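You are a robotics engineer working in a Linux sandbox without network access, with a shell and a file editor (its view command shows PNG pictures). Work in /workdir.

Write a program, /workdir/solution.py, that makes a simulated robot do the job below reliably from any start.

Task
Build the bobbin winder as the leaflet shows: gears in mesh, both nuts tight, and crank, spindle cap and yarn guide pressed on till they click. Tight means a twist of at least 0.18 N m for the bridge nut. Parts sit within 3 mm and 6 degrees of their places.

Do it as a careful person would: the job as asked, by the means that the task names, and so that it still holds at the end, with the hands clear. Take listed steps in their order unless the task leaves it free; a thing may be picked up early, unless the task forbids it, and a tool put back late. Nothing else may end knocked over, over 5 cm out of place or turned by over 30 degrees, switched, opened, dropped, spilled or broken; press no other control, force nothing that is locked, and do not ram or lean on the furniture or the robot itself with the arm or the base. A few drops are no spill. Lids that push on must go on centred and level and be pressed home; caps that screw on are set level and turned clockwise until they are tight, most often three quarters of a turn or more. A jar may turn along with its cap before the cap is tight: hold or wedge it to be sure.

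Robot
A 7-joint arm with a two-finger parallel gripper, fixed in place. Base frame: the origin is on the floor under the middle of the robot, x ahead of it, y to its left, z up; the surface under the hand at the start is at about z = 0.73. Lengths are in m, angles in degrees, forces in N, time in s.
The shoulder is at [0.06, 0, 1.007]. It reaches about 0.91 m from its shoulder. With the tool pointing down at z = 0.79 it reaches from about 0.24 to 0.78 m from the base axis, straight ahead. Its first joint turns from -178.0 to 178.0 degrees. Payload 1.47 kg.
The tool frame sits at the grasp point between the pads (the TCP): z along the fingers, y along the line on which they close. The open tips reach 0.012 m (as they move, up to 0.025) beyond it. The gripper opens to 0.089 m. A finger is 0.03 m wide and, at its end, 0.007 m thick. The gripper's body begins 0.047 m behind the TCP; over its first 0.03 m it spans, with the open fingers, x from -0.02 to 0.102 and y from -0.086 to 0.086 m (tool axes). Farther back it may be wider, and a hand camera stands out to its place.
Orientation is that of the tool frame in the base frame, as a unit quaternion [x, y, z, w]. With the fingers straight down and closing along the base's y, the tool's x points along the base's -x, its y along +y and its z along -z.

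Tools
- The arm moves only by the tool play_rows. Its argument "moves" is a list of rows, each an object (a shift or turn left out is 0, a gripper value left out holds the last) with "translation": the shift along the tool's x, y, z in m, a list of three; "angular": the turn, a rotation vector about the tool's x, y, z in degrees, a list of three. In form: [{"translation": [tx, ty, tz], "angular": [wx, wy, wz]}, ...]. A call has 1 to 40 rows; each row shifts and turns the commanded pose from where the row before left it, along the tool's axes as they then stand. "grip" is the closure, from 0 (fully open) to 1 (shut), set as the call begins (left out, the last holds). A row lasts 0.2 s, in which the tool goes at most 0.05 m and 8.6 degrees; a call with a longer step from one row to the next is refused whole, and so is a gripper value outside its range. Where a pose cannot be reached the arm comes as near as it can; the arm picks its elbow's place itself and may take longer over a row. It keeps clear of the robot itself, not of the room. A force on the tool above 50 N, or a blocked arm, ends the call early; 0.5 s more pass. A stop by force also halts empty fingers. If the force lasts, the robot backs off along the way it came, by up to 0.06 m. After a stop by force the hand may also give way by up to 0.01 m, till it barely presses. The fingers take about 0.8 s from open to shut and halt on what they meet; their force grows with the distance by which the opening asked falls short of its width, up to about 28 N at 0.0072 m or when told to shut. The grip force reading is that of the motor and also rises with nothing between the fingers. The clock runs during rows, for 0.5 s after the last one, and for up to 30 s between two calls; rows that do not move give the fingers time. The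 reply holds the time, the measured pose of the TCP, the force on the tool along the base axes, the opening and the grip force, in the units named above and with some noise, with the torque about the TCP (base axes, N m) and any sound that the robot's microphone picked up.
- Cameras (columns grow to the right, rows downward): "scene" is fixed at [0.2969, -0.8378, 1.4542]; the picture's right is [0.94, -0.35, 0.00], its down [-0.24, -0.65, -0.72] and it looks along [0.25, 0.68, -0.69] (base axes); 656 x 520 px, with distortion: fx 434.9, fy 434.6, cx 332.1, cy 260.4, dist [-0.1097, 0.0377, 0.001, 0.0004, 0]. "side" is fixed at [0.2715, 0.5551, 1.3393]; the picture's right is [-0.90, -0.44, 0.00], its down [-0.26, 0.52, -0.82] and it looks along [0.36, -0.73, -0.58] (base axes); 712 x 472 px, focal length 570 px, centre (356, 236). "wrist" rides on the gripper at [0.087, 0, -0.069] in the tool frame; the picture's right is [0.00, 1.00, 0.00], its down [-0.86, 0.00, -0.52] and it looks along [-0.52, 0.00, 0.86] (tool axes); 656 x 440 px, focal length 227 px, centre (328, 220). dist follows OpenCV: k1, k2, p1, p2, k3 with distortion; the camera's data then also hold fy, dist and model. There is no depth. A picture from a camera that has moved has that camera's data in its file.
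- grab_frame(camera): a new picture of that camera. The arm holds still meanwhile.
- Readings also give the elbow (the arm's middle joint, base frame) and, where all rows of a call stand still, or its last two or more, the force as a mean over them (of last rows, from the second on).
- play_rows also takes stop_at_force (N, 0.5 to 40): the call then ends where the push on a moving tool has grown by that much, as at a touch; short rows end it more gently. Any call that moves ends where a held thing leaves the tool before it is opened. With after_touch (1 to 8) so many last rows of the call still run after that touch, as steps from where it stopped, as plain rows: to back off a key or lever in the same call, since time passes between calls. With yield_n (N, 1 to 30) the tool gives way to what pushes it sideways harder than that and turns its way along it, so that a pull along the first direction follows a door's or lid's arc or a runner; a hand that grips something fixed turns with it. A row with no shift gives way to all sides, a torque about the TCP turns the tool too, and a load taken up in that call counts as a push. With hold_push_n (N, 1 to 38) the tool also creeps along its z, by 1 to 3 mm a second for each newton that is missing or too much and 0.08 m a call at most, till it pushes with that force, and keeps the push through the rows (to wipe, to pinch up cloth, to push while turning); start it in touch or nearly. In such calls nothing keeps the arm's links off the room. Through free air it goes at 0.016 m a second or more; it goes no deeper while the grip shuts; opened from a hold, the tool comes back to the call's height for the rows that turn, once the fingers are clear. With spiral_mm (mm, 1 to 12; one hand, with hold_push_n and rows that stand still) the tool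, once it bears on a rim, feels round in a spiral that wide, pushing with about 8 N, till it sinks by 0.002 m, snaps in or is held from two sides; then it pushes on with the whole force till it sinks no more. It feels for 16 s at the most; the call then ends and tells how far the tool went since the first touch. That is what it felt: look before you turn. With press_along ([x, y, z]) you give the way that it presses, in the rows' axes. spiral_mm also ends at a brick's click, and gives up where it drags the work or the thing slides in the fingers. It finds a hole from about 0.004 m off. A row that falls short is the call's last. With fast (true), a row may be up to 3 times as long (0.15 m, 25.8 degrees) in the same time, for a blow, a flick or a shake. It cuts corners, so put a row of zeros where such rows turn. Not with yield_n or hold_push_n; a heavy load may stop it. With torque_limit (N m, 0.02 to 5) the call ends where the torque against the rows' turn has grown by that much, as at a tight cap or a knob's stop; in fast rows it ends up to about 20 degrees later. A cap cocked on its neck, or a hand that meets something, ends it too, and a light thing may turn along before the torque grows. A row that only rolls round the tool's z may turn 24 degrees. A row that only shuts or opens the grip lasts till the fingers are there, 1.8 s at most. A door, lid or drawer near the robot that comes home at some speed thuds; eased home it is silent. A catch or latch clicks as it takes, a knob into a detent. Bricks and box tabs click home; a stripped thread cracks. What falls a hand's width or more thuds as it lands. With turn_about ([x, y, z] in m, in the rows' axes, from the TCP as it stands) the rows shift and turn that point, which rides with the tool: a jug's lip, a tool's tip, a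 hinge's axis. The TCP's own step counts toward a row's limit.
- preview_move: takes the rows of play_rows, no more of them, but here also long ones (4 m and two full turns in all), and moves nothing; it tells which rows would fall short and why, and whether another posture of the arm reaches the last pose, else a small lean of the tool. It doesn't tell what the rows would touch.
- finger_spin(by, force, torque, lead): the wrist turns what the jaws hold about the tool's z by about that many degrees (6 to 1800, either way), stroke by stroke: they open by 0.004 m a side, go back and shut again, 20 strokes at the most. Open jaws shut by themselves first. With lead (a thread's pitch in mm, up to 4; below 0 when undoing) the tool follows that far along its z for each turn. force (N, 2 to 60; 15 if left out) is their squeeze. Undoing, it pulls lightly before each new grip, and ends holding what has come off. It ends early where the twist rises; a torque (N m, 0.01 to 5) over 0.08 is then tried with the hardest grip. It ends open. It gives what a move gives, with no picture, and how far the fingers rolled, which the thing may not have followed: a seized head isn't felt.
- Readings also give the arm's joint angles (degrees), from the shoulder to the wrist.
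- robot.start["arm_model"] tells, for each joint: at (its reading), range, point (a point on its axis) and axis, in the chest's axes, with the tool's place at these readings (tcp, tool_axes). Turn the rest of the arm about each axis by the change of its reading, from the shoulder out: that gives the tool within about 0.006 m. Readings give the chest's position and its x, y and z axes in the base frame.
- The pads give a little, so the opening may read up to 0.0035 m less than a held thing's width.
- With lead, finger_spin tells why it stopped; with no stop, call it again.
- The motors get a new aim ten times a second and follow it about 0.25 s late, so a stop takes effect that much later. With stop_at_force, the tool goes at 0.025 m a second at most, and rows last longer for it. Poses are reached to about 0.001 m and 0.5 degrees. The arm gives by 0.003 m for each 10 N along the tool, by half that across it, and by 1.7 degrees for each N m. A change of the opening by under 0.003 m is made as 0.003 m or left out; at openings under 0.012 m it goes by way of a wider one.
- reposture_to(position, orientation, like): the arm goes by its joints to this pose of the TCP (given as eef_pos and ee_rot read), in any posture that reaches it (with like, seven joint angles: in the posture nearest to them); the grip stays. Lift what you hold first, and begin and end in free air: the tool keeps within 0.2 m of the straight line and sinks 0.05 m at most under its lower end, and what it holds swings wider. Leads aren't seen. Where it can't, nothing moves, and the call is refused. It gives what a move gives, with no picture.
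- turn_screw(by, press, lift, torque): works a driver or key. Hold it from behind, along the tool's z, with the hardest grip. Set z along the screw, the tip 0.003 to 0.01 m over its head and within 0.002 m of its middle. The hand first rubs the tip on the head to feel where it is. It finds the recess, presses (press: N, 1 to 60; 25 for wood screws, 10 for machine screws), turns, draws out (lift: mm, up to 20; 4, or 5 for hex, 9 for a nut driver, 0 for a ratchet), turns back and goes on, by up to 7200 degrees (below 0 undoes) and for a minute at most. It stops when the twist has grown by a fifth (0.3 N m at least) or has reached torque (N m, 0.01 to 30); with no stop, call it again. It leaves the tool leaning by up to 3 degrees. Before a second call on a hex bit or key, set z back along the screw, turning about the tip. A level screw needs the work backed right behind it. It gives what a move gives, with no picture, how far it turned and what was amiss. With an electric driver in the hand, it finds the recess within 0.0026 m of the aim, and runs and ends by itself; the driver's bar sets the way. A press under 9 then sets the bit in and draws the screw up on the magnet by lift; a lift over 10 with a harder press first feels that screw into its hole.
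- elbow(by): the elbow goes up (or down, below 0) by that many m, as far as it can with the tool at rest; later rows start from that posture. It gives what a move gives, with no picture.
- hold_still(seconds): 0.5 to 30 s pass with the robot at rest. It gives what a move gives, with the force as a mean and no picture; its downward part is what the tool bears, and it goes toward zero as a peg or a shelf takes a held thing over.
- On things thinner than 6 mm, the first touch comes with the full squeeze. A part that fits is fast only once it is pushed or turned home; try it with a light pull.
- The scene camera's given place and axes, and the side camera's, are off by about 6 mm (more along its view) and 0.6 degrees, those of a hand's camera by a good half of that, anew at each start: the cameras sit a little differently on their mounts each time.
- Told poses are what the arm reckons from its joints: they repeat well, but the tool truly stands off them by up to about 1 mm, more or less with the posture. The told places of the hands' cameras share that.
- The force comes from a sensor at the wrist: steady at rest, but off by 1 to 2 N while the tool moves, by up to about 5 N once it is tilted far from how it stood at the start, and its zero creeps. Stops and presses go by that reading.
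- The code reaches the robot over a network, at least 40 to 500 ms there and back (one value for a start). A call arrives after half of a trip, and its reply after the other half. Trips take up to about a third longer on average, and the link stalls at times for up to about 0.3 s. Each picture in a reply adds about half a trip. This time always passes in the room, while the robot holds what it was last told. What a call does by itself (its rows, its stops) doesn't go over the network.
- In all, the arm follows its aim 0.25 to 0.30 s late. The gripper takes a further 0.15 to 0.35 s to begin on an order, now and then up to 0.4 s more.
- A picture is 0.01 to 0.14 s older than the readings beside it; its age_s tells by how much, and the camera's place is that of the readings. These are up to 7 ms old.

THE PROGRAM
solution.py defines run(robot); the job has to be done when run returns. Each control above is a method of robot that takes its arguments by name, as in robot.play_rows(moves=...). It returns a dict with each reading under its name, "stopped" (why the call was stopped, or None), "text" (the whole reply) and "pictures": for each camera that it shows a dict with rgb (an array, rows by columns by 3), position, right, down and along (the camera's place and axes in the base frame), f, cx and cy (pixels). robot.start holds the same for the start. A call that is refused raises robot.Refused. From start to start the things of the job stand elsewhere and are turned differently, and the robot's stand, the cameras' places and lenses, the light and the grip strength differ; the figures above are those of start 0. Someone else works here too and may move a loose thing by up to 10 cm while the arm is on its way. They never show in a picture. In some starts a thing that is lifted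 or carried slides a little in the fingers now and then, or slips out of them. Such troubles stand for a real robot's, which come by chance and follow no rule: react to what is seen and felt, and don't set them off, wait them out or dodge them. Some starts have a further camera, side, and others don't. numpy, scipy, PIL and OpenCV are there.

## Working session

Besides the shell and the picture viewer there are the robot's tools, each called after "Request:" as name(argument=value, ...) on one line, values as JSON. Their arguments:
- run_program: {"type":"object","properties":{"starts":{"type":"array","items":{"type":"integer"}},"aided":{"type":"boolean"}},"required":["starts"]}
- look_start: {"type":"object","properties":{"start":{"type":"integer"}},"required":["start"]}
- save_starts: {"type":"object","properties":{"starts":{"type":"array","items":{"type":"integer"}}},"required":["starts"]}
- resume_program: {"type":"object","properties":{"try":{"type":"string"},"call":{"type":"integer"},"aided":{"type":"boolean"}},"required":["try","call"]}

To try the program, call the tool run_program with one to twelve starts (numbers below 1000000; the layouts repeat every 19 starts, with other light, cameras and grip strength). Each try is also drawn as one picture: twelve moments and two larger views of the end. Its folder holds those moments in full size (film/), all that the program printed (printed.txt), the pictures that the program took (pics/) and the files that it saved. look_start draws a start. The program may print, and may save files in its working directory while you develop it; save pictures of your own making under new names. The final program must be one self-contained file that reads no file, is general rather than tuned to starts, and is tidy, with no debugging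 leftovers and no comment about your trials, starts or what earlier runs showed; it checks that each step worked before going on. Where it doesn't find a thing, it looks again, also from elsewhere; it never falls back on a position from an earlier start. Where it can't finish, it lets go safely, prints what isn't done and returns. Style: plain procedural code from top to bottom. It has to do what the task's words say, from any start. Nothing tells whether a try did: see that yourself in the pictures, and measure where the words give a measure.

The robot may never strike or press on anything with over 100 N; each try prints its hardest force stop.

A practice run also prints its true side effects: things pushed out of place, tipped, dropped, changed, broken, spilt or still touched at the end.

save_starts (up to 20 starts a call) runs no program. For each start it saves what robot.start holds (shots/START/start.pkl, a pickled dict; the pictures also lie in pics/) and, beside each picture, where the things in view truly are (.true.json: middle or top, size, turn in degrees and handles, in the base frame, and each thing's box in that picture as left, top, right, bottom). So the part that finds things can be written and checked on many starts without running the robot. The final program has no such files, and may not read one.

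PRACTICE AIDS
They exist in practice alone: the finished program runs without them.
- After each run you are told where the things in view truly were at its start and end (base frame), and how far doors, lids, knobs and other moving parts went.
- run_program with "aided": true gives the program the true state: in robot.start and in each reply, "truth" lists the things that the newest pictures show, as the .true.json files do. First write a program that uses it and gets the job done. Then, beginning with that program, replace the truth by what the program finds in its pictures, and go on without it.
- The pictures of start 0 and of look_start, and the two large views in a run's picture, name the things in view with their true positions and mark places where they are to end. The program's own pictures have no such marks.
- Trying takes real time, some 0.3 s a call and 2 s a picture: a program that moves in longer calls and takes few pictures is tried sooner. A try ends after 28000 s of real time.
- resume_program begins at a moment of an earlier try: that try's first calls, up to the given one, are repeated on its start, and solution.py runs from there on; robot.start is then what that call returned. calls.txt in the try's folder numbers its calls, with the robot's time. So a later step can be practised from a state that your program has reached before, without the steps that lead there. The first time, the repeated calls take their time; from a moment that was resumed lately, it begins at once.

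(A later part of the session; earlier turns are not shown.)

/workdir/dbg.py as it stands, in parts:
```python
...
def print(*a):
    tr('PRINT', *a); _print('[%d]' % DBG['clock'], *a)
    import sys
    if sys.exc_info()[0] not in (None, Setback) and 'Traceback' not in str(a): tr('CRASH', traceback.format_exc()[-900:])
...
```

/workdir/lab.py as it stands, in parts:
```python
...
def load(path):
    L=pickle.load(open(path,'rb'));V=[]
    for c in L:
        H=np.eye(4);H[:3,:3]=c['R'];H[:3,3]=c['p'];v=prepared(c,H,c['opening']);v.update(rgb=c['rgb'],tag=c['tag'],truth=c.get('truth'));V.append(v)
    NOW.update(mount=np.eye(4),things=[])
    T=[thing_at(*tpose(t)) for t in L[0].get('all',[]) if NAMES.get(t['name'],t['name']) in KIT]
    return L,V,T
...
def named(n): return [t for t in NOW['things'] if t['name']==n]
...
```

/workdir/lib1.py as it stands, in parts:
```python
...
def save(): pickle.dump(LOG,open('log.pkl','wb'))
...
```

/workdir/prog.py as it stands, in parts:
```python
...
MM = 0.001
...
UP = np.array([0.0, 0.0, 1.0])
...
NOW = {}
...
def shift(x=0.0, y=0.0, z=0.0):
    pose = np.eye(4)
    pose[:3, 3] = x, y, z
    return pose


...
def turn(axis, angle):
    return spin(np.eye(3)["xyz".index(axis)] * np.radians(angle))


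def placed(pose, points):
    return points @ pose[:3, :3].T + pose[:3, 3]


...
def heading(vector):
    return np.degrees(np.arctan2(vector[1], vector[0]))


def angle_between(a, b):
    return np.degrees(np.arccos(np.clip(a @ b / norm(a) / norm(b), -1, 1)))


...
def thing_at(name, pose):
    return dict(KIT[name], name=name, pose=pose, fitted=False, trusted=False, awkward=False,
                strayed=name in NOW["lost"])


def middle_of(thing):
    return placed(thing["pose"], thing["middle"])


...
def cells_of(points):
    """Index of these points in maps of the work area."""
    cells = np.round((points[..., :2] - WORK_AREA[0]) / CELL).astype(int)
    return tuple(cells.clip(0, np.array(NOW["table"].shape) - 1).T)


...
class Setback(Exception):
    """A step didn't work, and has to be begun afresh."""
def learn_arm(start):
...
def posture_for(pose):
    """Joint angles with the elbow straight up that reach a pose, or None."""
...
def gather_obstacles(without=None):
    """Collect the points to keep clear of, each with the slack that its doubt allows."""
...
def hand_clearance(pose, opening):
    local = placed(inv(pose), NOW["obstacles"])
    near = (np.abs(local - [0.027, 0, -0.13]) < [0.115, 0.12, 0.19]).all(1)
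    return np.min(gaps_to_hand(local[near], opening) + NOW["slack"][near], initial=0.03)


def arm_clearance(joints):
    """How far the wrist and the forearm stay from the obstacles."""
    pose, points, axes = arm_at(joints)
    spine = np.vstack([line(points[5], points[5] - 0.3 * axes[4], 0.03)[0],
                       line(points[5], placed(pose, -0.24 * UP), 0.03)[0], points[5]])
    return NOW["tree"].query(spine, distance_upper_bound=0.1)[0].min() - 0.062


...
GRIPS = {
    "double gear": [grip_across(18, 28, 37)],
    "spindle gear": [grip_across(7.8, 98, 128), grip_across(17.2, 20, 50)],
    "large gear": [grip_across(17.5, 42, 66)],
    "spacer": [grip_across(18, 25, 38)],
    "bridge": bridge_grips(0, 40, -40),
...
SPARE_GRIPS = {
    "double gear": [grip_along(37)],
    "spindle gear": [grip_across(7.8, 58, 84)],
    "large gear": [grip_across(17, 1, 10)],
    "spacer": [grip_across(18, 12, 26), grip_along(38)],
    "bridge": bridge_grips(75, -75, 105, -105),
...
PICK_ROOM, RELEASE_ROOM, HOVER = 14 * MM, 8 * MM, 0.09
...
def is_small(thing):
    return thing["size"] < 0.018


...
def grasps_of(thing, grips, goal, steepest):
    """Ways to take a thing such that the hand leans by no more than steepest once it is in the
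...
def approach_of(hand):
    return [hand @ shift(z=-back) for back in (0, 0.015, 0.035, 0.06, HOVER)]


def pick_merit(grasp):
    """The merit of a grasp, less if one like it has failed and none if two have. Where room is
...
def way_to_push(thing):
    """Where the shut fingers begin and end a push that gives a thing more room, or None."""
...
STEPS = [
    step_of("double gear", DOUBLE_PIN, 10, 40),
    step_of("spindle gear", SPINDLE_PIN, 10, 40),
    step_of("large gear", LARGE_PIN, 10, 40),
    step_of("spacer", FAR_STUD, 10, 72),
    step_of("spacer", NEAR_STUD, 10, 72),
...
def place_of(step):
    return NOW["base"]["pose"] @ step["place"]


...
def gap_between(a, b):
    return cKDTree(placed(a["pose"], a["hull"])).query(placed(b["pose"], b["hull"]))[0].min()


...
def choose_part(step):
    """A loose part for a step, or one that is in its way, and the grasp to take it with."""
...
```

Request:
run_program(starts=[138,139,140,141,142,143,144,145])

```text
start 138: the program ran to its end; ended at 1520 s after 890 calls; force stops 0; side effects: none; picture: runs/037_start138/film.png
truly, at the start (base frame, m): spindle gear middle [0.468, 0.402, 0.8], turned -175.0 degrees; double gear middle [0.689, 0.347, 0.748], turned -155.0 degrees; large gear middle [0.427, 0.156, 0.768], turned -108.0 degrees; spacer middle [0.719, 0.19, 0.749], turned -50.0 degrees; spacer middle [0.714, 0.473, 0.749], turned -90.0 degrees; bridge middle [0.683, 0.037, 0.735], turned 87.0 degrees; drive collar middle [0.461, 0.035, 0.736], turned 7.0 degrees; wooden bobbin middle [0.632, -0.162, 0.763], turned -7.0 degrees; tension disc middle [0.518, -0.094, 0.734], turned -63.0 degrees; tension weight middle [0.47, -0.159, 0.739], turned -156.0 degrees; bridge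 nut middle [0.531, -0.247, 0.736], turned -28.0 degrees; bridge nut middle [0.7, -0.209, 0.736], turned 25.0 degrees; crank middle [0.733, -0.286, 0.741], turned -145.0 degrees; spindle cap middle [0.419, -0.117, 0.739], turned -35.0 degrees; yarn guide middle [0.387, -0.06, 0.738], turned -95.0 degrees; winder base middle [0.563, 0.11, 0.766], turned -90.0 degrees
truly, at the end (base frame, m): spindle gear middle [0.563, 0.07, 0.81], turned 146.0 degrees; double gear middle [0.563, 0.122, 0.758], turned 162.0 degrees; large gear middle [0.563, 0.182, 0.778], turned -105.0 degrees; spacer middle [0.562, 0.246, 0.759], turned 24.0 degrees; spacer middle [0.563, 0.028, 0.759], turned -75.0 degrees; bridge middle [0.563, 0.136, 0.783], turned -90.0 degrees; drive collar middle [0.563, 0.07, 0.798], turned -5.0 degrees; wooden bobbin middle [0.563, 0.069, 0.837], turned 27.0 degrees; tension disc middle [0.535, -0.021, 0.774], turned 42.0 degrees; tension weight middle [0.535, -0.02, 0.788], turned -141.0 degrees; bridge nut middle [0.563, 0.028, 0.794], turned 97.0 degrees; bridge nut middle [0.562, 0.245, 0.794], turned 102.0 degrees; crank middle [0.562, 0.162, 0.826], turned -91.0 degrees; spindle cap middle [0.563, 0.07, 0.88], turned -24.0 degrees; yarn guide middle [0.591, -0.02, 0.775], turned -34.0 degrees; winder base middle [0.563, 0.11, 0.766], turned -90.0 degrees
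Beginning again: the large gear slipped out of the fingers.
Beginning again: the nut slipped out of the fingers.
Beginning again: the yarn guide needed a second look.
The bobbin winder is built.

start 139: the program ran to its end; ended at 1589 s after 744 calls; force stops 0; side effects: none; picture: runs/037_start139/film.png
truly, at the start (base frame, m): spindle gear middle [0.472, 0.347, 0.8], turned -23.0 degrees; double gear middle [0.707, 0.549, 0.748], turned -97.0 degrees; large gear middle [0.424, 0.154, 0.768], turned -79.0 degrees; spacer middle [0.562, 0.455, 0.749], turned -145.0 degrees; spacer middle [0.632, 0.401, 0.749], turned -156.0 degrees; bridge middle [0.69, 0.091, 0.735], turned -72.0 degrees; drive collar middle [0.629, -0.343, 0.736], turned -95.0 degrees; wooden bobbin middle [0.561, -0.135, 0.763], turned 37.0 degrees; tension disc middle [0.549, -0.275, 0.734], turned -83.0 degrees; tension weight middle [0.625, -0.141, 0.739], turned -59.0 degrees; bridge nut middle [0.699, -0.357, 0.736], turned 75.0 degrees; bridge nut middle [0.394, -0.166, 0.736], turned -174.0 degrees; crank middle [0.466, -0.136, 0.741], turned 89.0 degrees; spindle cap middle [0.663, -0.279, 0.739], turned -135.0 degrees; yarn guide middle [0.742, -0.117, 0.738], turned -19.0 degrees; winder base middle [0.563, 0.11, 0.766], turned -90.0 degrees
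truly, at the end (base frame, m): spindle gear middle [0.563, 0.07, 0.81], turned -69.0 degrees; double gear middle [0.562, 0.122, 0.758], turned -97.0 degrees; large gear middle [0.563, 0.182, 0.778], turned -88.0 degrees; spacer middle [0.563, 0.028, 0.759], turned -130.0 degrees; spacer middle [0.563, 0.245, 0.759], turned 84.0 degrees; bridge middle [0.562, 0.137, 0.783], turned -90.0 degrees; drive collar middle [0.563, 0.07, 0.798], turned -52.0 degrees; wooden bobbin middle [0.563, 0.07, 0.837], turned 67.0 degrees; tension disc middle [0.535, -0.019, 0.774], turned -23.0 degrees; tension weight middle [0.535, -0.02, 0.788], turned -44.0 degrees; bridge nut middle [0.563, 0.028, 0.794], turned 94.0 degrees; bridge nut middle [0.563, 0.245, 0.794], turned -99.0 degrees; crank middle [0.563, 0.162, 0.826], turned -90.0 degrees; spindle cap middle [0.563, 0.07, 0.88], turned -91.0 degrees; yarn guide middle [0.591, -0.02, 0.775], turned -34.0 degrees; winder base middle [0.563, 0.11, 0.766], turned -90.0 degrees
truly, parts that move: light switch rocker turns from -7 (shut) to 7 (open) degrees: 7 at the start, 7 to 7 on the way, 7 at the end
The bobbin winder is built.

start 140: the program ran to its end; ended at 1221 s after 700 calls; force stops 0; side effects: none; picture: runs/037_start140/film.png
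truly, at the start (base frame, m): spindle gear middle [0.787, 0.47, 0.8], turned 137.0 degrees; double gear middle [0.64, 0.337, 0.748], turned 9.0 degrees; large gear middle [0.431, 0.323, 0.768], turned -98.0 degrees; spacer middle [0.561, 0.401, 0.749], turned -4.0 degrees; spacer middle [0.705, 0.24, 0.749], turned -167.0 degrees; bridge middle [0.673, 0.046, 0.735], turned -87.0 degrees; drive collar middle [0.636, -0.178, 0.736], turned 50.0 degrees; wooden bobbin middle [0.645, -0.3, 0.763], turned -23.0 degrees; tension disc middle [0.413, -0.174, 0.734], turned -2.0 degrees; tension weight middle [0.718, -0.41, 0.739], turned 152.0 degrees; bridge nut middle [0.724, -0.115, 0.736], turned -68.0 degrees; bridge nut middle [0.523, -0.316, 0.736], turned 23.0 degrees; crank middle [0.539, -0.147, 0.741], turned -30.0 degrees; spindle cap middle [0.416, -0.027, 0.739], turned 96.0 degrees; yarn guide middle [0.592, -0.235, 0.738], turned -73.0 degrees; winder base middle [0.563, 0.06, 0.766], turned -90.0 degrees
truly, at the end (base frame, m): spindle gear middle [0.563, 0.02, 0.81], turned 115.0 degrees; double gear middle [0.563, 0.072, 0.758], turned -17.0 degrees; large gear middle [0.563, 0.132, 0.778], turned -124.0 degrees; spacer middle [0.563, 0.195, 0.759], turned -93.0 degrees; bridge middle [0.562, 0.086, 0.783], turned -90.0 degrees; drive collar middle [0.563, 0.02, 0.798], turned 55.0 degrees; wooden bobbin middle [0.564, 0.019, 0.837], turned 8.0 degrees; tension disc middle [0.535, -0.07, 0.774], turned 28.0 degrees; tension weight middle [0.535, -0.07, 0.788], turned 153.0 degrees; bridge nut middle [0.563, 0.195, 0.794], turned -80.0 degrees; bridge nut middle [0.563, -0.022, 0.794], turned -33.0 degrees; crank middle [0.562, 0.112, 0.826],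 turned -93.0 degrees; spindle cap middle [0.563, 0.02, 0.88], turned 98.0 degrees; yarn guide middle [0.591, -0.07, 0.775], turned -86.0 degrees; winder base middle [0.563, 0.06, 0.766], turned -90.0 degrees; bobbin winder leaflet middle [0.863, 0.135, 0.863], turned -88.0 degrees
truly, parts that move: light switch rocker turns from -7 (shut) to 7 (open) degrees: 7 at the start, 7 to 7 on the way, 7 at the end
Beginning again: the yarn guide needed a second look.
The bobbin winder is built.

start 141: the program ran to its end; ended at 1414 s after 827 calls; force stops 0; side effects: none; picture: runs/037_start141/film.png
truly, at the start (base frame, m): spindle gear middle [0.474, 0.406, 0.8], turned 82.0 degrees; double gear middle [0.362, 0.128, 0.748], turned -32.0 degrees; large gear middle [0.593, 0.293, 0.768], turned -85.0 degrees; spacer middle [0.701, 0.271, 0.749], turned -157.0 degrees; spacer middle [0.676, 0.432, 0.749], turned -76.0 degrees; bridge middle [0.7, 0.045, 0.735], turned -98.0 degrees; drive collar middle [0.463, -0.359, 0.736], turned 3.0 degrees; wooden bobbin middle [0.405, 0.01, 0.763], turned 5.0 degrees; tension disc middle [0.751, -0.342, 0.734], turned -97.0 degrees; tension weight middle [0.382, -0.439, 0.739], turned 13.0 degrees; bridge nut middle [0.713, -0.242, 0.736], turned 107.0 degrees; bridge nut middle [0.337, -0.381, 0.736], turned -68.0 degrees; crank middle [0.683, -0.442, 0.741], turned 34.0 degrees; spindle cap middle [0.615, -0.464, 0.739], turned -49.0 degrees; yarn guide middle [0.591, -0.315, 0.738], turned -101.0 degrees
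truly, at the end (base frame, m): spindle gear middle [0.563, -0.03, 0.81], turned 31.0 degrees; double gear middle [0.563, 0.022, 0.758], turned -43.0 degrees; large gear middle [0.563, 0.082, 0.778], turned -105.0 degrees; spacer middle [0.562, 0.145, 0.759], turned -97.0 degrees; spacer middle [0.562, -0.072, 0.759], turned -77.0 degrees; bridge middle [0.562, 0.036, 0.783], turned -90.0 degrees; drive collar middle [0.563, -0.03, 0.798], turned -1.0 degrees; wooden bobbin middle [0.563, -0.03, 0.837], turned 6.0 degrees; tension disc middle [0.535, -0.12, 0.774], turned 8.0 degrees; tension weight middle [0.535, -0.119, 0.788], turned 43.0 degrees; bridge nut middle [0.563, 0.145, 0.794], turned 155.0 degrees; bridge nut middle [0.563, -0.072, 0.794], turned -42.0 degrees; crank middle [0.562, 0.062, 0.826], turned -91.0 degrees; spindle cap middle [0.563, -0.03, 0.88], turned -79.0 degrees; yarn guide middle [0.591, -0.12, 0.775], turned -64.0 degrees; winder base middle [0.563, 0.01, 0.766], turned -90.0 degrees
Beginning again: something is no longer where it was.
Beginning again: the yarn guide needed a second look.
Beginning again: something is no longer where it was.
The bobbin winder is built.

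start 142: the program ran to its end; ended at 1335 s after 696 calls; force stops 0; side effects: none; picture: runs/037_start142/film.png
truly, at the start (base frame, m): spindle gear middle [0.831, 0.373, 0.8], turned -69.0 degrees; double gear middle [0.383, 0.086, 0.748], turned 54.0 degrees; large gear middle [0.646, 0.366, 0.769], turned -178.0 degrees; spacer middle [0.526, 0.228, 0.749], turned -59.0 degrees; spacer middle [0.442, 0.364, 0.749], turned 157.0 degrees; bridge middle [0.673, -0.001, 0.735], turned 82.0 degrees; drive collar middle [0.439, -0.029, 0.736], turned -106.0 degrees; wooden bobbin middle [0.407, -0.169, 0.763], turned 33.0 degrees; tension disc middle [0.708, -0.292, 0.734], turned -6.0 degrees; tension weight middle [0.555, -0.366, 0.739], turned -60.0 degrees; bridge nut middle [0.477, -0.088, 0.736], turned 94.0 degrees; bridge nut middle [0.513, -0.424, 0.736], turned -135.0 degrees; crank middle [0.689, -0.357, 0.741], turned -169.0 degrees; spindle cap middle [0.546, -0.221, 0.739], turned 136.0 degrees; yarn guide middle [0.536, -0.311, 0.738], turned -108.0 degrees; winder base middle [0.563, 0.01, 0.766], turned -90.0 degrees
truly, at the end (base frame, m): spindle gear middle [0.563, -0.03, 0.81], turned -94.0 degrees; double gear middle [0.563, 0.022, 0.758], turned 42.0 degrees; large gear middle [0.563, 0.082, 0.778], turned 165.0 degrees; spacer middle [0.562, 0.144, 0.759], turned -180.0 degrees; spacer middle [0.563, -0.072, 0.759], turned 172.0 degrees; bridge middle [0.563, 0.036, 0.783], turned -90.0 degrees; drive collar middle [0.563, -0.031, 0.798], turned -63.0 degrees; wooden bobbin middle [0.563, -0.031, 0.837], turned 62.0 degrees; tension disc middle [0.535, -0.119, 0.774], turned 54.0 degrees; tension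 weight middle [0.535, -0.12, 0.788], turned -45.0 degrees; bridge nut middle [0.563, 0.145, 0.794], turned 112.0 degrees; bridge nut middle [0.563, -0.072, 0.794], turned 153.0 degrees; crank middle [0.563, 0.062, 0.826], turned -91.0 degrees; spindle cap middle [0.563, -0.03, 0.88], turned 166.0 degrees; yarn guide middle [0.591, -0.12, 0.775], turned -61.0 degrees; winder base middle [0.563, 0.01, 0.766], turned -90.0 degrees
Beginning again: the yarn guide needed a second look.
The bobbin winder is built.

start 143: the program ran to its end; ended at 1294 s after 729 calls; force stops 0; side effects: none; picture: runs/037_start143/film.png
truly, at the start (base frame, m): spindle gear middle [0.521, 0.355, 0.8], turned 51.0 degrees; double gear middle [0.64, 0.394, 0.748], turned 167.0 degrees; large gear middle [0.496, 0.188, 0.768], turned 179.0 degrees; spacer middle [0.668, 0.254, 0.749], turned -87.0 degrees; spacer middle [0.69, -0.08, 0.749], turned -18.0 degrees; bridge middle [0.765, 0.003, 0.735], turned -94.0 degrees; drive collar middle [0.477, -0.154, 0.736], turned -64.0 degrees; wooden bobbin middle [0.749, -0.339, 0.763], turned -106.0 degrees; tension disc middle [0.404, -0.346, 0.734], turned -46.0 degrees; tension weight middle [0.426, -0.399, 0.739], turned 3.0 degrees; bridge nut middle [0.558, -0.38, 0.736], turned 46.0 degrees; bridge nut middle [0.531, -0.213, 0.736], turned -2.0 degrees; crank middle [0.608, -0.475, 0.741], turned -10.0 degrees; spindle cap middle [0.645, -0.286, 0.739], turned 137.0 degrees; yarn guide middle [0.58, -0.312, 0.738], turned 156.0 degrees
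truly, at the end (base frame, m): spindle gear middle [0.613, -0.08, 0.81], turned -36.0 degrees; double gear middle [0.612, -0.028, 0.758], turned 142.0 degrees; large gear middle [0.613, 0.032, 0.778], turned 143.0 degrees; spacer middle [0.613, 0.095, 0.759], turned -27.0 degrees; spacer middle [0.613, -0.122, 0.759], turned 42.0 degrees; bridge middle [0.613, -0.014, 0.783], turned -90.0 degrees; drive collar middle [0.613, -0.081, 0.798], turned -97.0 degrees; wooden bobbin middle [0.613, -0.081, 0.837], turned -136.0 degrees; tension disc middle [0.585, -0.17, 0.774], turned -1.0 degrees; tension weight middle [0.585, -0.17, 0.788], turned 33.0 degrees; bridge nut middle [0.613, -0.122, 0.794], turned 50.0 degrees; bridge nut middle [0.613, 0.095, 0.794], turned -29.0 degrees; crank middle [0.613, 0.012, 0.826], turned -89.0 degrees; spindle cap middle [0.613, -0.08, 0.88], turned 153.0 degrees; yarn guide middle [0.641, -0.17, 0.775], turned -115.0 degrees; winder base middle [0.613, -0.04, 0.766], turned -90.0 degrees
Beginning again: something is no longer where it was.
Beginning again: the yarn guide needed a second look.
The bobbin winder is built.

start 144: the program ran to its end; ended at 2019 s after 957 calls; force stops 0; side effects: none; picture: runs/037_start144/film.png
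truly, at the start (base frame, m): spindle gear middle [0.568, 0.455, 0.8], turned -154.0 degrees; double gear middle [0.387, 0.224, 0.748], turned -62.0 degrees; large gear middle [0.761, 0.424, 0.768], turned 87.0 degrees; spacer middle [0.631, 0.402, 0.749], turned 120.0 degrees; spacer middle [0.669, 0.492, 0.749], turned 85.0 degrees; bridge middle [0.668, 0.141, 0.735], turned -96.0 degrees; drive collar middle [0.675, -0.034, 0.736], turned -130.0 degrees; wooden bobbin middle [0.532, -0.101, 0.763], turned -59.0 degrees; tension disc middle [0.671, -0.301, 0.734], turned -25.0 degrees; tension weight middle [0.527, -0.404, 0.739], turned 154.0 degrees; bridge nut middle [0.421, -0.085, 0.736], turned 108.0 degrees; bridge nut middle [0.483, -0.169, 0.736], turned -9.0 degrees; crank middle [0.428, 0.096, 0.741], turned 74.0 degrees; spindle cap middle [0.828, -0.217, 0.739], turned -104.0 degrees; yarn guide middle [0.685, -0.196, 0.738], turned -155.0 degrees; winder base middle [0.563, 0.11, 0.766], turned -90.0 degrees
truly, at the end (base frame, m): spindle gear middle [0.563, 0.07, 0.81], turned -180.0 degrees; double gear middle [0.563, 0.122, 0.758], turned -78.0 degrees; large gear middle [0.563, 0.182, 0.778], turned 7.0 degrees; spacer middle [0.562, 0.245, 0.759], turned -97.0 degrees; spacer middle [0.563, 0.028, 0.759], turned -100.0 degrees; bridge middle [0.563, 0.137, 0.783], turned -90.0 degrees; drive collar middle [0.562, 0.07, 0.798], turned -170.0 degrees; wooden bobbin middle [0.563, 0.069, 0.837], turned -25.0 degrees; tension disc middle [0.534, -0.02, 0.774], turned 34.0 degrees; tension weight middle [0.534, -0.02, 0.788], turned 170.0 degrees; bridge nut middle [0.563, 0.245, 0.794], turned 111.0 degrees; bridge nut middle [0.562,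 0.028, 0.794], turned 134.0 degrees; crank middle [0.562, 0.162, 0.826], turned -91.0 degrees; spindle cap middle [0.563, 0.07, 0.88], turned -77.0 degrees; yarn guide middle [0.59, -0.02, 0.775], turned 19.0 degrees; winder base middle [0.562, 0.11, 0.766], turned -90.0 degrees
Beginning again: the spacer slipped out of the fingers.
Beginning again: the spacer slipped out of the fingers.
Beginning again: the spacer slipped out of the fingers.
Beginning again: the yarn guide needed a second look.
The bobbin winder is built.

start 145: the program ran to its end; ended at 1461 s after 699 calls; force stops 0; side effects: none; picture: runs/037_start145/film.png
truly, at the start (base frame, m): spindle gear middle [0.639, 0.303, 0.8], turned 89.0 degrees; double gear middle [0.711, 0.135, 0.748], turned 149.0 degrees; large gear middle [0.756, 0.317, 0.768], turned 123.0 degrees; spacer middle [0.606, 0.387, 0.749], turned 125.0 degrees; spacer middle [0.476, 0.285, 0.749], turned 59.0 degrees; bridge middle [0.743, -0.146, 0.735], turned -75.0 degrees; drive collar middle [0.593, -0.321, 0.736], turned -5.0 degrees; wooden bobbin middle [0.818, -0.356, 0.763], turned 121.0 degrees; tension disc middle [0.537, -0.343, 0.734], turned -143.0 degrees; tension weight middle [0.439, -0.354, 0.739], turned 113.0 degrees; bridge nut middle [0.528, -0.255, 0.736], turned 84.0 degrees; bridge nut middle [0.5, -0.154, 0.736], turned 85.0 degrees; crank middle [0.559, -0.53, 0.741], turned -86.0 degrees; spindle cap middle [0.589, -0.417, 0.739], turned 157.0 degrees; yarn guide middle [0.682, -0.351, 0.738], turned -133.0 degrees; winder base middle [0.613, -0.09, 0.766], turned -90.0 degrees
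truly, at the end (base frame, m): spindle gear middle [0.613, -0.13, 0.81], turned 29.0 degrees; double gear middle [0.613, -0.078, 0.758], turned 126.0 degrees; large gear middle [0.613, -0.018, 0.778], turned 68.0 degrees; spacer middle [0.612, -0.171, 0.759], turned 155.0 degrees; spacer middle [0.613, 0.045, 0.759], turned -61.0 degrees; bridge middle [0.612, -0.062, 0.783], turned -90.0 degrees; drive collar middle [0.613, -0.131, 0.798], turned 11.0 degrees; wooden bobbin middle [0.614, -0.13, 0.837], turned 136.0 degrees; tension disc middle [0.585, -0.22, 0.774], turned 172.0 degrees; tension weight middle [0.586, -0.22, 0.788], turned 143.0 degrees; bridge nut middle [0.613, -0.172, 0.794], turned 14.0 degrees; bridge nut middle [0.613, 0.045, 0.794], turned 73.0 degrees; crank middle [0.613, -0.038, 0.826], turned -89.0 degrees; spindle cap middle [0.613, -0.13, 0.88], turned -173.0 degrees; yarn guide middle [0.641, -0.22, 0.775], turned -92.0 degrees; winder base middle [0.613, -0.09, 0.766], turned -90.0 degrees
The bobbin winder is built.
```

```bash
cd /workdir; python - <<'E'
import glob,os,json,numpy as np
from PIL import Image, ImageDraw
F=sorted(glob.glob('runs/037_start140/pics/*_wrist.png'),key=lambda f:int(os.path.basename(f).split('_')[0]))
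P=np.array([0.563,-0.022,0.77]);out=[]
for f in F:
    c=json.load(open(f[:-3]+'json'));d=P-c['position'];z=d@c['along']
    if z<0.05 or np.linalg.norm(d)>0.36: continue
    u,v=d@c['right']/z*c['f']+c['cx'],d@c['down']/z*c['f']+c['cy']
    if 60<u<600 and 60<v<300: out.append((f,u,v,0.06*c['f']/z))
out=out[-10:]
W=Image.new('RGB',(5*290,2*290))
for k,(f,u,v,h) in enumerate(out):
    im=Image.open(f).convert('RGB').resize((290,290),Image.BICUBIC,box=(max(0,u-h),max(0,v-h),min(656,u+h),min(440,v+h)))
    ImageDraw.Draw(im).text((4,4),os.path.basename(f),fill=(255,255,0)); W.paste(im,(k%5*290,k//5*290))
W.save('v/a.png')
E
```

```text
(no output)
```

View /workdir/v/a.png

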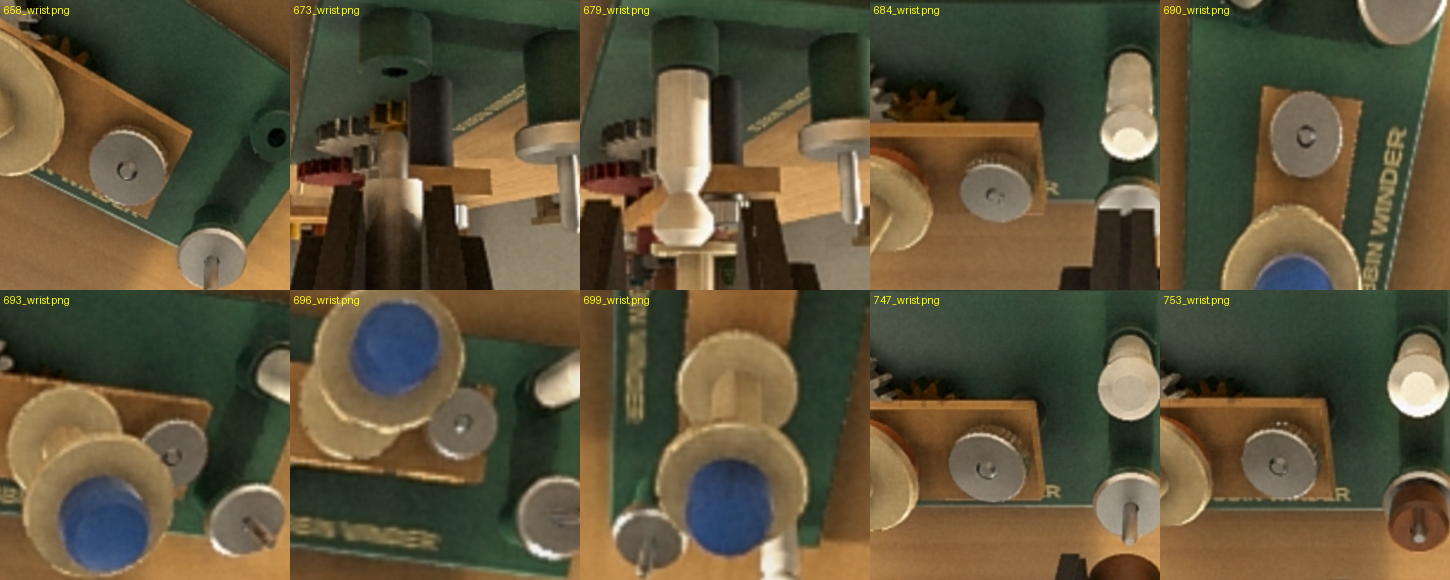

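```bash
cd /workdir && cat t26.py; echo ------; cat t17.py | head -50; ls shots | head -30; ls shots/3 shots/3/pics
```

```text
# planning regression on recorded first surveys (with clutter): python t26.py k n [layouts]
from t15 import *
import lab
def hd(h): return '%d/%d' % (heading(h[:, 0]), round(angle_between(h[:3, 2], -UP) * np.sign(h[2, 0] + 1e-9)))
best={}
for d in sorted(glob.glob('runs/02[4-9]_*')+glob.glob('runs/03*')):
    if os.path.exists(d+'/log.pkl') and 'CHOOSE_PART' in open(d+'/trace.txt').read() and not d.startswith('runs/029'): best[int(d.split('start')[1])%19]=d
def stock(): raise Setback('stock')
def pc(t): raise Setback('push')
lab.take_stock=stock;lab.push_clear=pc
for s in ([int(x) for x in sys.argv[3:]] or range(19))[int(sys.argv[1])::int(sys.argv[2])]:
    if s not in best: print(s,'none');continue
    R=Run(best[s]);V=[R.view(e['n']) for e in R.V[:13]];R.view(R.V[13]['n']);NOW['table']=R.L['table'];map_clutter(V);NOW['in doubt']=False;out=[];t0=time.time()
    for t in NOW['things']: t['fitted']=t['name'] in('base','leaflet')
    for step in STEPS:
        try:
            for hop in range(5):
                t,g=choose_part(step)
                if 'down' not in g: break
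                out.append('%s%s:%d@%s>%s'%(t['name'][:5],'!'*t['awkward'],g['width']*1e3,hd(g['twin']@g['tool']),hd(g['down']@g['tool'])));t['pose']=g['down'];t['awkward']=False
            if step['name'] in('yarn guide',): out.append('%s@%s'%(t['name'][:4],hd(g['twin']@g['tool'])))
            gather_obstacles(t);w=way_in(step,g['tool'],g['width']);c=min(hand_clearance(shift(z=r)@w['hand'],g['width']+RELEASE_ROOM) for r in (0,.01,.02,.04))
            if c<.0045: out.append('[%s %.1f]'%(t['name'],c*1e3))
            t.update(pose=place_of(step),fitted=True)
        except Setback as e: out.append('!!%s %s'%(step['name'],e))
    print(s,*out,'%.0fs'%(time.time()-t0),flush=True)
------
# nominal planning regression on the 19 layouts (true poses): python t17.py srcdir k n
import sys,glob,pickle,time,json
exec(''.join(open(f).read() for f in sorted(glob.glob(sys.argv[1]+'/*.py'))))
NOW['lost']={}
src=open('lab.py').read();exec(src[src.index('NAMES='):src.index('def load')])
def hd(h): return '%d/%d' % (heading(h[:, 0]), round(angle_between(h[:3, 2], -UP) * np.sign(h[2, 0] + 1e-9)))
for s in range(19)[int(sys.argv[2])::int(sys.argv[3])]:
    learn_arm(pickle.load(open(f'shots/{s}/start.pkl','rb')));T={}
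    for f in glob.glob(f'shots/{s}/pics/*.true.json'):
        J=json.load(open(f));J=J if isinstance(J,list) else J['things']
        for t in J:
            if NAMES.get(t['name'],t['name']) in KIT: T[tuple(t['centre'])]=t
    NOW.update({'things':[thing_at(*tpose(t)) for t in T.values()],'held':None,'clutter':np.zeros((0,3)),'failed grasps':[],'in doubt':False})
    B=[t for t in NOW['things'] if t['name']=='base']
    if not B: print(s,'no base');continue
    NOW['base']=B[0];B[0]['fitted']=True;b=middle_of(B[0])
    L=thing_at('leaflet',shift(b[0]+.28,b[1],TABLE)@KIT['leaflet']['rests'][0]);L['fitted']=True
    NOW['table']=ndimage.distance_transform_edt(np.pad(np.ones((283,560)),1))[1:-1,1:-1]*CELL
    if min(gap_between(L,t) for t in NOW['things'])>.03: NOW['things'].append(L);close_off(L)
    out=[]
    def take_stock(): raise Setback('stock')
    for step in STEPS:
        try:
            for hop in range(4):
                t,g=choose_part(step)
                if 'down' not in g: break
                out.append('%s:%d@%s>%s'%(t['name'][:5],g['width']*1e3,hd(g['twin']@g['tool']),hd(g['down']@g['tool'])));t['pose']=g['down']
            if step['name'] in('yarn guide','bridge'): out.append('%s@%s'%(t['name'][:4],hd(g['twin']@g['tool'])))
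            t.update(pose=place_of(step),fitted=True)
        except Setback as e: out.append('!%s %s'%(step['name'],e))
    print(s,*out,flush=True)
0
1
10
11
12
13
14
15
16
17
18
2
3
4
5
6
7
8
9
shots/3:
pics
start.pkl

shots/3/pics:
000_scene.json
000_scene.png
000_scene.true.json
000_side.json
000_side.png
000_side.true.json
000_wrist.json
000_wrist.png
000_wrist.true.json
```

```bash
cd /workdir && export OMP_NUM_THREADS=1 OPENBLAS_NUM_THREADS=1 && cat > t37.py <<'E'
# planning on shuffled layouts: python t37.py first last
import lab
from lab import *
def hd(h): return '%d/%d' % (heading(h[:, 0]), round(angle_between(h[:3, 2], -UP) * np.sign(h[2, 0] + 1e-9)))
if not os.path.exists('layouts.pkl'):
    best={}
    for d in sorted(glob.glob('runs/02[4-8]_*')+glob.glob('runs/03[0-5]*')):
        if not os.path.exists(d+'/log.pkl'): continue
        L=pickle.load(open(d+'/log.pkl','rb'))
        full=[v for v in L['views'][:16] if len(v['things'])==17]
        if full: best[int(d.split('start')[1])%19]=dict(things=[(a,b) for a,b,c in full[0]['things']],table=L['table'],clutter=L['clutter'],start=L['start'])
    pickle.dump(best,open('layouts.pkl','wb'))
best=pickle.load(open('layouts.pkl','rb'))
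pool={};gaps=[];rmax={};rmin={}
for s,e in best.items():
    T=[thing_at(a,b) for a,b in e['things']];b=middle_of([t for t in T if t['name']=='base'][0])
    for t in T:
        pool.setdefault(t['name'],[]).append((middle_of(t)-b,t['pose']))
        r=norm(middle_of(t)[:2]);rmax[t['name']]=max(rmax.get(t['name'],0),r);rmin[t['name']]=min(rmin.get(t['name'],9),r)
    if len(sys.argv)<2: gaps.append(sorted((round(gap_between(a,c)*1e3),a['name'],c['name']) for i,a in enumerate(T) for c in T[:i] if norm(middle_of(a)-middle_of(c))<a['size']+c['size']+.05)[:3])
if len(sys.argv)<2:
    print(len(best),*gaps,sep='\n');print({k:(round(rmin[k],2),round(v,2)) for k,v in rmax.items()});sys.exit()
def stock(): raise Setback('stock')
def pc(t): raise Setback('push')
lab.take_stock=stock;lab.push_clear=pc
LEFT=('spindle gear','double gear','large gear','spacer')
for seed in range(int(sys.argv[1]),int(sys.argv[2])):
    rng=np.random.default_rng(seed);s=rng.choice(list(best));e=best[s];learn_arm(e['start'])
    T0=[thing_at(a,b) for a,b in e['things']];T=[dict(t,fitted=True) for t in T0 if t['name'] in('base','leaflet')]
    base=[t for t in T if t['name']=='base'][0];b=middle_of(base)
    C=e['clutter'];C=C[cKDTree(np.vstack([placed(t['pose'],t['hull']) for t in T0])).query(C)[0]>0.03] if len(C) else C
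    NOW.update({'things':T,'base':base,'held':None,'clutter':C,'table':e['table'],'failed grasps':[],'in doubt':False})
    for t in sorted([t for t in T0 if t['name'] not in('base','leaflet')],key=lambda t:-t['size']):
        n=t['name'];side=[n] if n=='bridge' else [k for k in pool if k not in('base','leaflet','bridge') and (k in LEFT)==(n in LEFT)]
        offs=[o for k in side for o,_ in pool[k]]
        for _ in range(500):
            p=b+offs[rng.integers(len(offs))]+np.r_[rng.normal(0,.02,2),0]
            yaw=rng.uniform(-12,12) if n=='bridge' else rng.uniform(0,360)
            m=middle_of(t);c=dict(t,pose=shift(*p[:2])@turn('z',yaw)@shift(*-m[:2])@t['pose'])
            if not .33<norm(p[:2])<.925 or NOW['table'][cells_of(p)]<.04: continue
            if len(C) and cKDTree(C).query(placed(c['pose'],c['hull']))[0].min()<.025: continue
            if all(norm(middle_of(c)-middle_of(o))>c['size']+o['size']+.03 or gap_between(c,o)>.025 for o in T): break
        T.append(c)
    out=[];t0=time.time();hops=0
    for step in STEPS:
        try:
            for hop in range(5):
                t,g=choose_part(step)
                if 'down' not in g: break
                hops+=1
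                if t['awkward'] or t['name']!=step['name']: out.append('%s%s'%(t['name'],'!'*t['awkward']))
                t['pose']=g['down'];t['awkward']=False
            else: out.append('!!hops '+step['name'])
        except Setback as err:
            t=[t for t in T if t['name']==step['name'] and not t['fitted']][0];m=middle_of(t)
            out.append('!!%s %s at %s r %.2f yaw %d'%(step['name'],err,m.round(2),norm(m[:2]),heading(t['pose'][:,0])))
        t.update(pose=place_of(step),fitted=True)
    print(seed,'L%d'%s,'hops',hops,*out,'%.0fs'%(time.time()-t0),flush=True)
E
python t37.py
```

```text
19
[(20, 'bridge', 'base'), (25, 'yarn guide', 'leaflet'), (33, 'tension weight', 'bobbin')]
[(24, 'spindle cap', 'crank'), (37, 'bridge', 'leaflet'), (49, 'tension weight', 'nut')]
[(21, 'nut', 'base'), (23, 'bridge', 'base'), (29, 'tension weight', 'yarn guide')]
[(17, 'spacer', 'base'), (22, 'nut', 'base'), (26, 'nut', 'yarn guide')]
[(23, 'bridge', 'base'), (36, 'bobbin', 'base'), (37, 'drive collar', 'bridge')]
[(26, 'spindle gear', 'leaflet'), (35, 'spacer', 'spacer'), (36, 'bridge', 'base')]
[(7, 'yarn guide', 'base'), (12, 'yarn guide', 'bridge'), (30, 'spindle cap', 'base')]
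[(17, 'yarn guide', 'leaflet'), (18, 'bridge', 'base'), (24, 'double gear', 'base')]
[(20, 'nut', 'crank'), (26, 'bridge', 'base'), (34, 'tension weight', 'nut')]
[(19, 'bridge', 'leaflet'), (22, 'bridge', 'base'), (33, 'spindle gear', 'double gear')]
[(28, 'bridge', 'base'), (34, 'nut', 'yarn guide'), (38, 'tension weight', 'tension disc')]
[(20, 'spacer', 'leaflet'), (23, 'spindle cap', 'bobbin'), (33, 'bridge', 'base')]
[(17, 'bridge', 'base'), (24, 'spacer', 'double gear'), (30, 'double gear', 'leaflet')]
[(19, 'yarn guide', 'base'), (30, 'spacer', 'base'), (36, 'bridge', 'base')]
[(16, 'bridge', 'base'), (28, 'drive collar', 'bridge'), (30, 'spindle cap', 'bobbin')]
[(18, 'crank', 'base'), (34, 'bridge', 'base'), (34, 'drive collar', 'yarn guide')]
[(21, 'nut', 'base'), (29, 'tension disc', 'drive collar'), (30, 'bridge', 'base')]
[(26, 'spacer', 'bridge'), (33, 'tension disc', 'base'), (35, 'drive collar', 'base')]
[(17, 'bridge', 'leaflet'), (24, 'tension disc', 'leaflet'), (28, 'spacer', 'leaflet')]
{'base': (np.float64(0.56), np.float64(0.62)), 'leaflet': (np.float64(0.83), np.float64(0.91)), 'bridge': (np.float64(0.65), np.float64(0.77)), 'large gear': (np.float64(0.35), np.float64(0.87)), 'double gear': (np.float64(0.38), np.float64(0.89)), 'spindle gear': (np.float64(0.44), np.float64(0.92)), 'crank': (np.float64(0.38), np.float64(0.86)), 'yarn guide': (np.float64(0.38), np.float64(0.92)), 'bobbin': (np.float64(0.4), np.float64(0.9)), 'spacer': (np.float64(0.45), np.float64(0.86)), 'drive collar': (np.float64(0.44), np.float64(0.87)), 'tension disc': (np.float64(0.43), np.float64(0.89)), 'nut': (np.float64(0.43), np.float64(0.9)), 'tension weight': (np.float64(0.49), np.float64(0.83)), 'spindle cap': (np.float64(0.42), np.float64(0.86))}
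```

```bash
cd /workdir && export OMP_NUM_THREADS=1 OPENBLAS_NUM_THREADS=1; sed -i 's/gap_between(c,o)>.025/gap_between(c,o)>.016/' t37.py && (timeout 560 python t37.py 0 40 > /tmp/a.txt 2>&1 & timeout 560 python t37.py 100 140 > /tmp/b.txt 2>&1; wait); cat /tmp/a.txt /tmp/b.txt
```

```text
0 L12 hops 5 42s
1 L17 hops 4 37s
2 L7 hops 3 24s
3 L7 hops 6 58s
4 L2 hops 2 20s
5 L1 hops 6 60s
6 L17 hops 6 51s
7 L5 hops 4 26s
8 L2 hops 6 56s
9 L17 hops 5 39s
10 L3 hops 4 32s
11 L9 hops 1 16s
12 L0 hops 4 49s
13 L5 hops 2 31s
100 L3 hops 5 48s
101 L13 hops 6 48s
102 L17 hops 5 68s
103 L18 hops 5 48s
104 L2 hops 7 65s
105 L13 hops 4 42s
106 L18 hops 4 44s
107 L9 hops 4 32s
108 L6 hops 5 36s
109 L18 hops 1 12s
110 L0 hops 7 bobbin crank! 88s
111 L14 hops 3 16s
```

```bash
cd /workdir && export OMP_NUM_THREADS=1 OPENBLAS_NUM_THREADS=1 && (python t37.py 14 60 > /tmp/a2.txt 2>&1 & python t37.py 112 158 > /tmp/b2.txt 2>&1; wait); cat /tmp/a2.txt /tmp/b2.txt | wc -l; grep -h '[a-z]!\|!!\|Error' /tmp/a2.txt /tmp/b2.txt
```

```text
Still running in the background as job /tmp/bash_jobs.1000/8ff7b34fe567 (pid 3260).
```

```bash
cat /tmp/a2.txt /tmp/b2.txt | wc -l; grep -h '[a-z]!\|!!\|Error' /tmp/a2.txt /tmp/b2.txt; pgrep -fa t37
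```

```text
69
39 L4 hops 6 crank! 68s
115 L0 hops 0 !!nut push at [ 0.68 -0.54  0.74] r 0.87 yaw -147 !!crank stock at [ 0.48 -0.45  0.74] r 0.66 yaw -22 !!drive collar stock at [ 0.6  -0.42  0.74] r 0.73 yaw -161 !!bobbin stock at [ 0.63 -0.49  0.76] r 0.80 yaw -52 !!spindle cap stock at [ 0.4  -0.44  0.74] r 0.59 yaw -121 !!tension disc stock at [ 0.45 -0.26  0.73] r 0.52 yaw -87 !!yarn guide stock at [ 0.63 -0.6   0.74] r 0.87 yaw 120 !!tension weight stock at [ 0.54 -0.4   0.74] r 0.67 yaw 11 138s
116 L11 hops 4 !!yarn guide push at [ 0.86 -0.17  0.74] r 0.88 yaw -43 !!tension weight stock at [ 0.61 -0.2   0.74] r 0.64 yaw 15 40s
124 L12 hops 1 !!nut push at [ 0.8  -0.45  0.74] r 0.92 yaw -179 !!crank stock at [ 0.45 -0.54  0.74] r 0.70 yaw 165 !!drive collar stock at [ 0.72 -0.47  0.74] r 0.86 yaw 94 !!bobbin stock at [ 0.7  -0.42  0.76] r 0.82 yaw -50 !!spindle cap stock at [ 0.55 -0.62  0.74] r 0.83 yaw 133 !!tension disc stock at [ 0.54 -0.37  0.73] r 0.66 yaw -37 !!yarn guide stock at [ 0.42 -0.41  0.74] r 0.58 yaw 28 !!tension weight stock at [ 0.47 -0.24  0.74] r 0.53 yaw -77 170s
```

```bash
cat /tmp/a2.txt /tmp/b2.txt | wc -l; grep -h '[a-z]!\|!!\|Error' /tmp/a2.txt /tmp/b2.txt | sed 's/ !![a-z ]* stock at [^!]*//g'
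```

```text
92
39 L4 hops 6 crank! 68s
52 L4 hops 5 bobbin drive collar! 194s
115 L0 hops 0 !!nut push at [ 0.68 -0.54  0.74] r 0.87 yaw -147!!drive collar stock at [ 0.6  -0.42  0.74] r 0.73 yaw -161!!spindle cap stock at [ 0.4  -0.44  0.74] r 0.59 yaw -121!!yarn guide stock at [ 0.63 -0.6   0.74] r 0.87 yaw 120
116 L11 hops 4 !!yarn guide push at [ 0.86 -0.17  0.74] r 0.88 yaw -43
124 L12 hops 1 !!nut push at [ 0.8  -0.45  0.74] r 0.92 yaw -179!!drive collar stock at [ 0.72 -0.47  0.74] r 0.86 yaw 94!!spindle cap stock at [ 0.55 -0.62  0.74] r 0.83 yaw 133!!yarn guide stock at [ 0.42 -0.41  0.74] r 0.58 yaw 28
145 L14 hops 2 !!crank push at [ 0.83 -0.05  0.74] r 0.83 yaw 68!!bobbin stock at [ 0.41 -0.14  0.76] r 0.43 yaw -12!!tension disc stock at [0.56 0.01 0.73] r 0.56 yaw -44!!tension weight stock at [ 0.57 -0.25  0.74] r 0.62 yaw 87 24s
156 L4 hops 6 crank! 61s
```

```bash
cd /workdir && export OMP_NUM_THREADS=1 OPENBLAS_NUM_THREADS=1 && python - <<'E'
s=open('t37.py').read()
s=s.replace("def pc(t): raise Setback('push')","""def pc(t):
    gather_obstacles(t);w=way_to_push(t);m=middle_of(t)
    near=sorted((round(gap_between(t,o)*1e3),o['name'],(middle_of(o)-m)[:2].round(3).tolist()) for o in NOW['things'] if o is not t)[:3]
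    print('  ',t['name'],m.round(3),'near',near,'push',w and (w[1]-w[0])[:2,3].round(3))
    G=grasps_of(t,GRIPS[t['name']]+SPARE_GRIPS[t['name']],shift(z=7*MM*is_small(t))@max(t['rests'],key=lambda r:r[2,2]),56)
    ok=[g for g in G if posture_for(g['twin']@g['tool']) is not None]
    print('   grasps',len(G),'reachable',len(ok),'tilts',sorted({hd(g['twin']@g['tool']).split('/')[1] for g in ok}),'pickable',sum(pick_merit(g) is not None for g in ok))
    pickle.dump((NOW,t),open('/tmp/case%d.pkl'%seed,'wb'))
    raise SystemExit""")
open('t38.py','w').write(s)
E
(python t38.py 115 116; python t38.py 116 117) > /tmp/a.txt 2>&1 & (python t38.py 124 125; python t38.py 145 146) > /tmp/b.txt 2>&1; wait; cat /tmp/a.txt /tmp/b.txt
```

```text
   nut [ 0.683 -0.536  0.736] near [(37, 'bobbin', [-0.055, 0.043]), (54, 'yarn guide', [-0.05, -0.064]), (115, 'drive collar', [-0.082, 0.117])] push None
   grasps 1392 reachable 108 tilts ['-35', '25', '35', '45', '55'] pickable 0
   yarn guide [ 0.864 -0.165  0.738] near [(57, 'leaflet', [-0.035, 0.259]), (223, 'tension weight', [-0.254, -0.032]), (245, 'base', [-0.301, 0.275])] push None
   grasps 160 reachable 20 tilts ['-35', '35', '45', '55'] pickable 0
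   nut [ 0.804 -0.455  0.736] near [(54, 'drive collar', [-0.081, -0.016]), (78, 'bobbin', [-0.105, 0.036]), (177, 'leaflet', [0.103, 0.397])] push None
   grasps 1392 reachable 12 tilts ['55'] pickable 0
   crank [ 0.828 -0.052  0.741] near [(32, 'leaflet', [0.014, 0.25]), (217, 'base', [-0.265, 0.262]), (237, 'tension disc', [-0.267, 0.067])] push None
   grasps 7 reachable 0 tilts [] pickable 0
```

```bash
cd /workdir && export OMP_NUM_THREADS=1 OPENBLAS_NUM_THREADS=1 && cat > t39.py <<'E'
import lab
from lab import *
def hd(h): return '%d/%d' % (heading(h[:, 0]), round(angle_between(h[:3, 2], -UP) * np.sign(h[2, 0] + 1e-9)))
for c in (116,145):
    N,t=pickle.load(open('/tmp/case%d.pkl'%c,'rb'));NOW.update(N);gather_obstacles(t)
    L=named('leaflet')[0];h=placed(L['pose'],L['hull']);print(c,t['name'],middle_of(t),'leaflet',h.min(0),h.max(0))
    for st in t['rests']:
        G=grasps_of(t,GRIPS[t['name']]+SPARE_GRIPS[t['name']],st,56);seen=set()
        for g in G:
            H=g['twin']@g['tool'];q=posture_for(H);key=(hd(H),round(g['width']*1e3))
            if q is None or key in seen: continue
            seen.add(key);P=approach_of(H);q2=posture_for(P[-1])
            print('  ',key,'hand %.1f'%(1e3*min(hand_clearance(p,g['width']+PICK_ROOM/2) for p in P+[shift(z=.03)@H])),'arm %.1f'%(1e3*arm_clearance(q)),'hover',q2 is not None and '%.1f'%(1e3*arm_clearance(q2)))
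        print('  --')
E
python t39.py
```

```text
116 yarn guide [ 0.8643 -0.1654  0.7385] leaflet [ 0.7431 -0.1208  0.73  ] [0.9157 0.3086 0.9917]
   ('-43/35', 16) hand -24.8 arm inf hover inf
   ('-43/45', 16) hand -26.2 arm inf hover inf
   ('-43/55', 16) hand -25.6 arm inf hover inf
   ('136/-35', 16) hand -24.8 arm inf hover inf
  --
145 crank [ 0.8275 -0.0522  0.7411] leaflet [ 0.766  -0.0135  0.73  ] [0.9161 0.4092 0.9917]
   ('-20/16', 65) hand -20.3 arm inf hover inf
   ('-19/25', 65) hand -17.3 arm inf hover inf
   ('-19/25', 19) hand -24.5 arm inf hover inf
   ('159/-16', 65) hand -20.3 arm inf hover inf
   ('-18/35', 65) hand -12.9 arm inf hover inf
   ('-18/35', 19) hand -18.5 arm inf hover inf
   ('-17/45', 65) hand -10.9 arm inf hover inf
   ('-15/55', 65) hand -12.5 arm inf hover inf
   ('160/-25', 65) hand -17.3 arm inf hover inf
   ('-17/45', 19) hand -13.8 arm inf hover inf
   ('-15/55', 19) hand -12.6 arm inf hover inf
   ('160/-25', 19) hand -24.5 arm inf hover inf
   ('161/-35', 65) hand -12.9 arm inf hover inf
   ('161/-35', 19) hand -18.5 arm inf hover inf
  --
  --
  --
```

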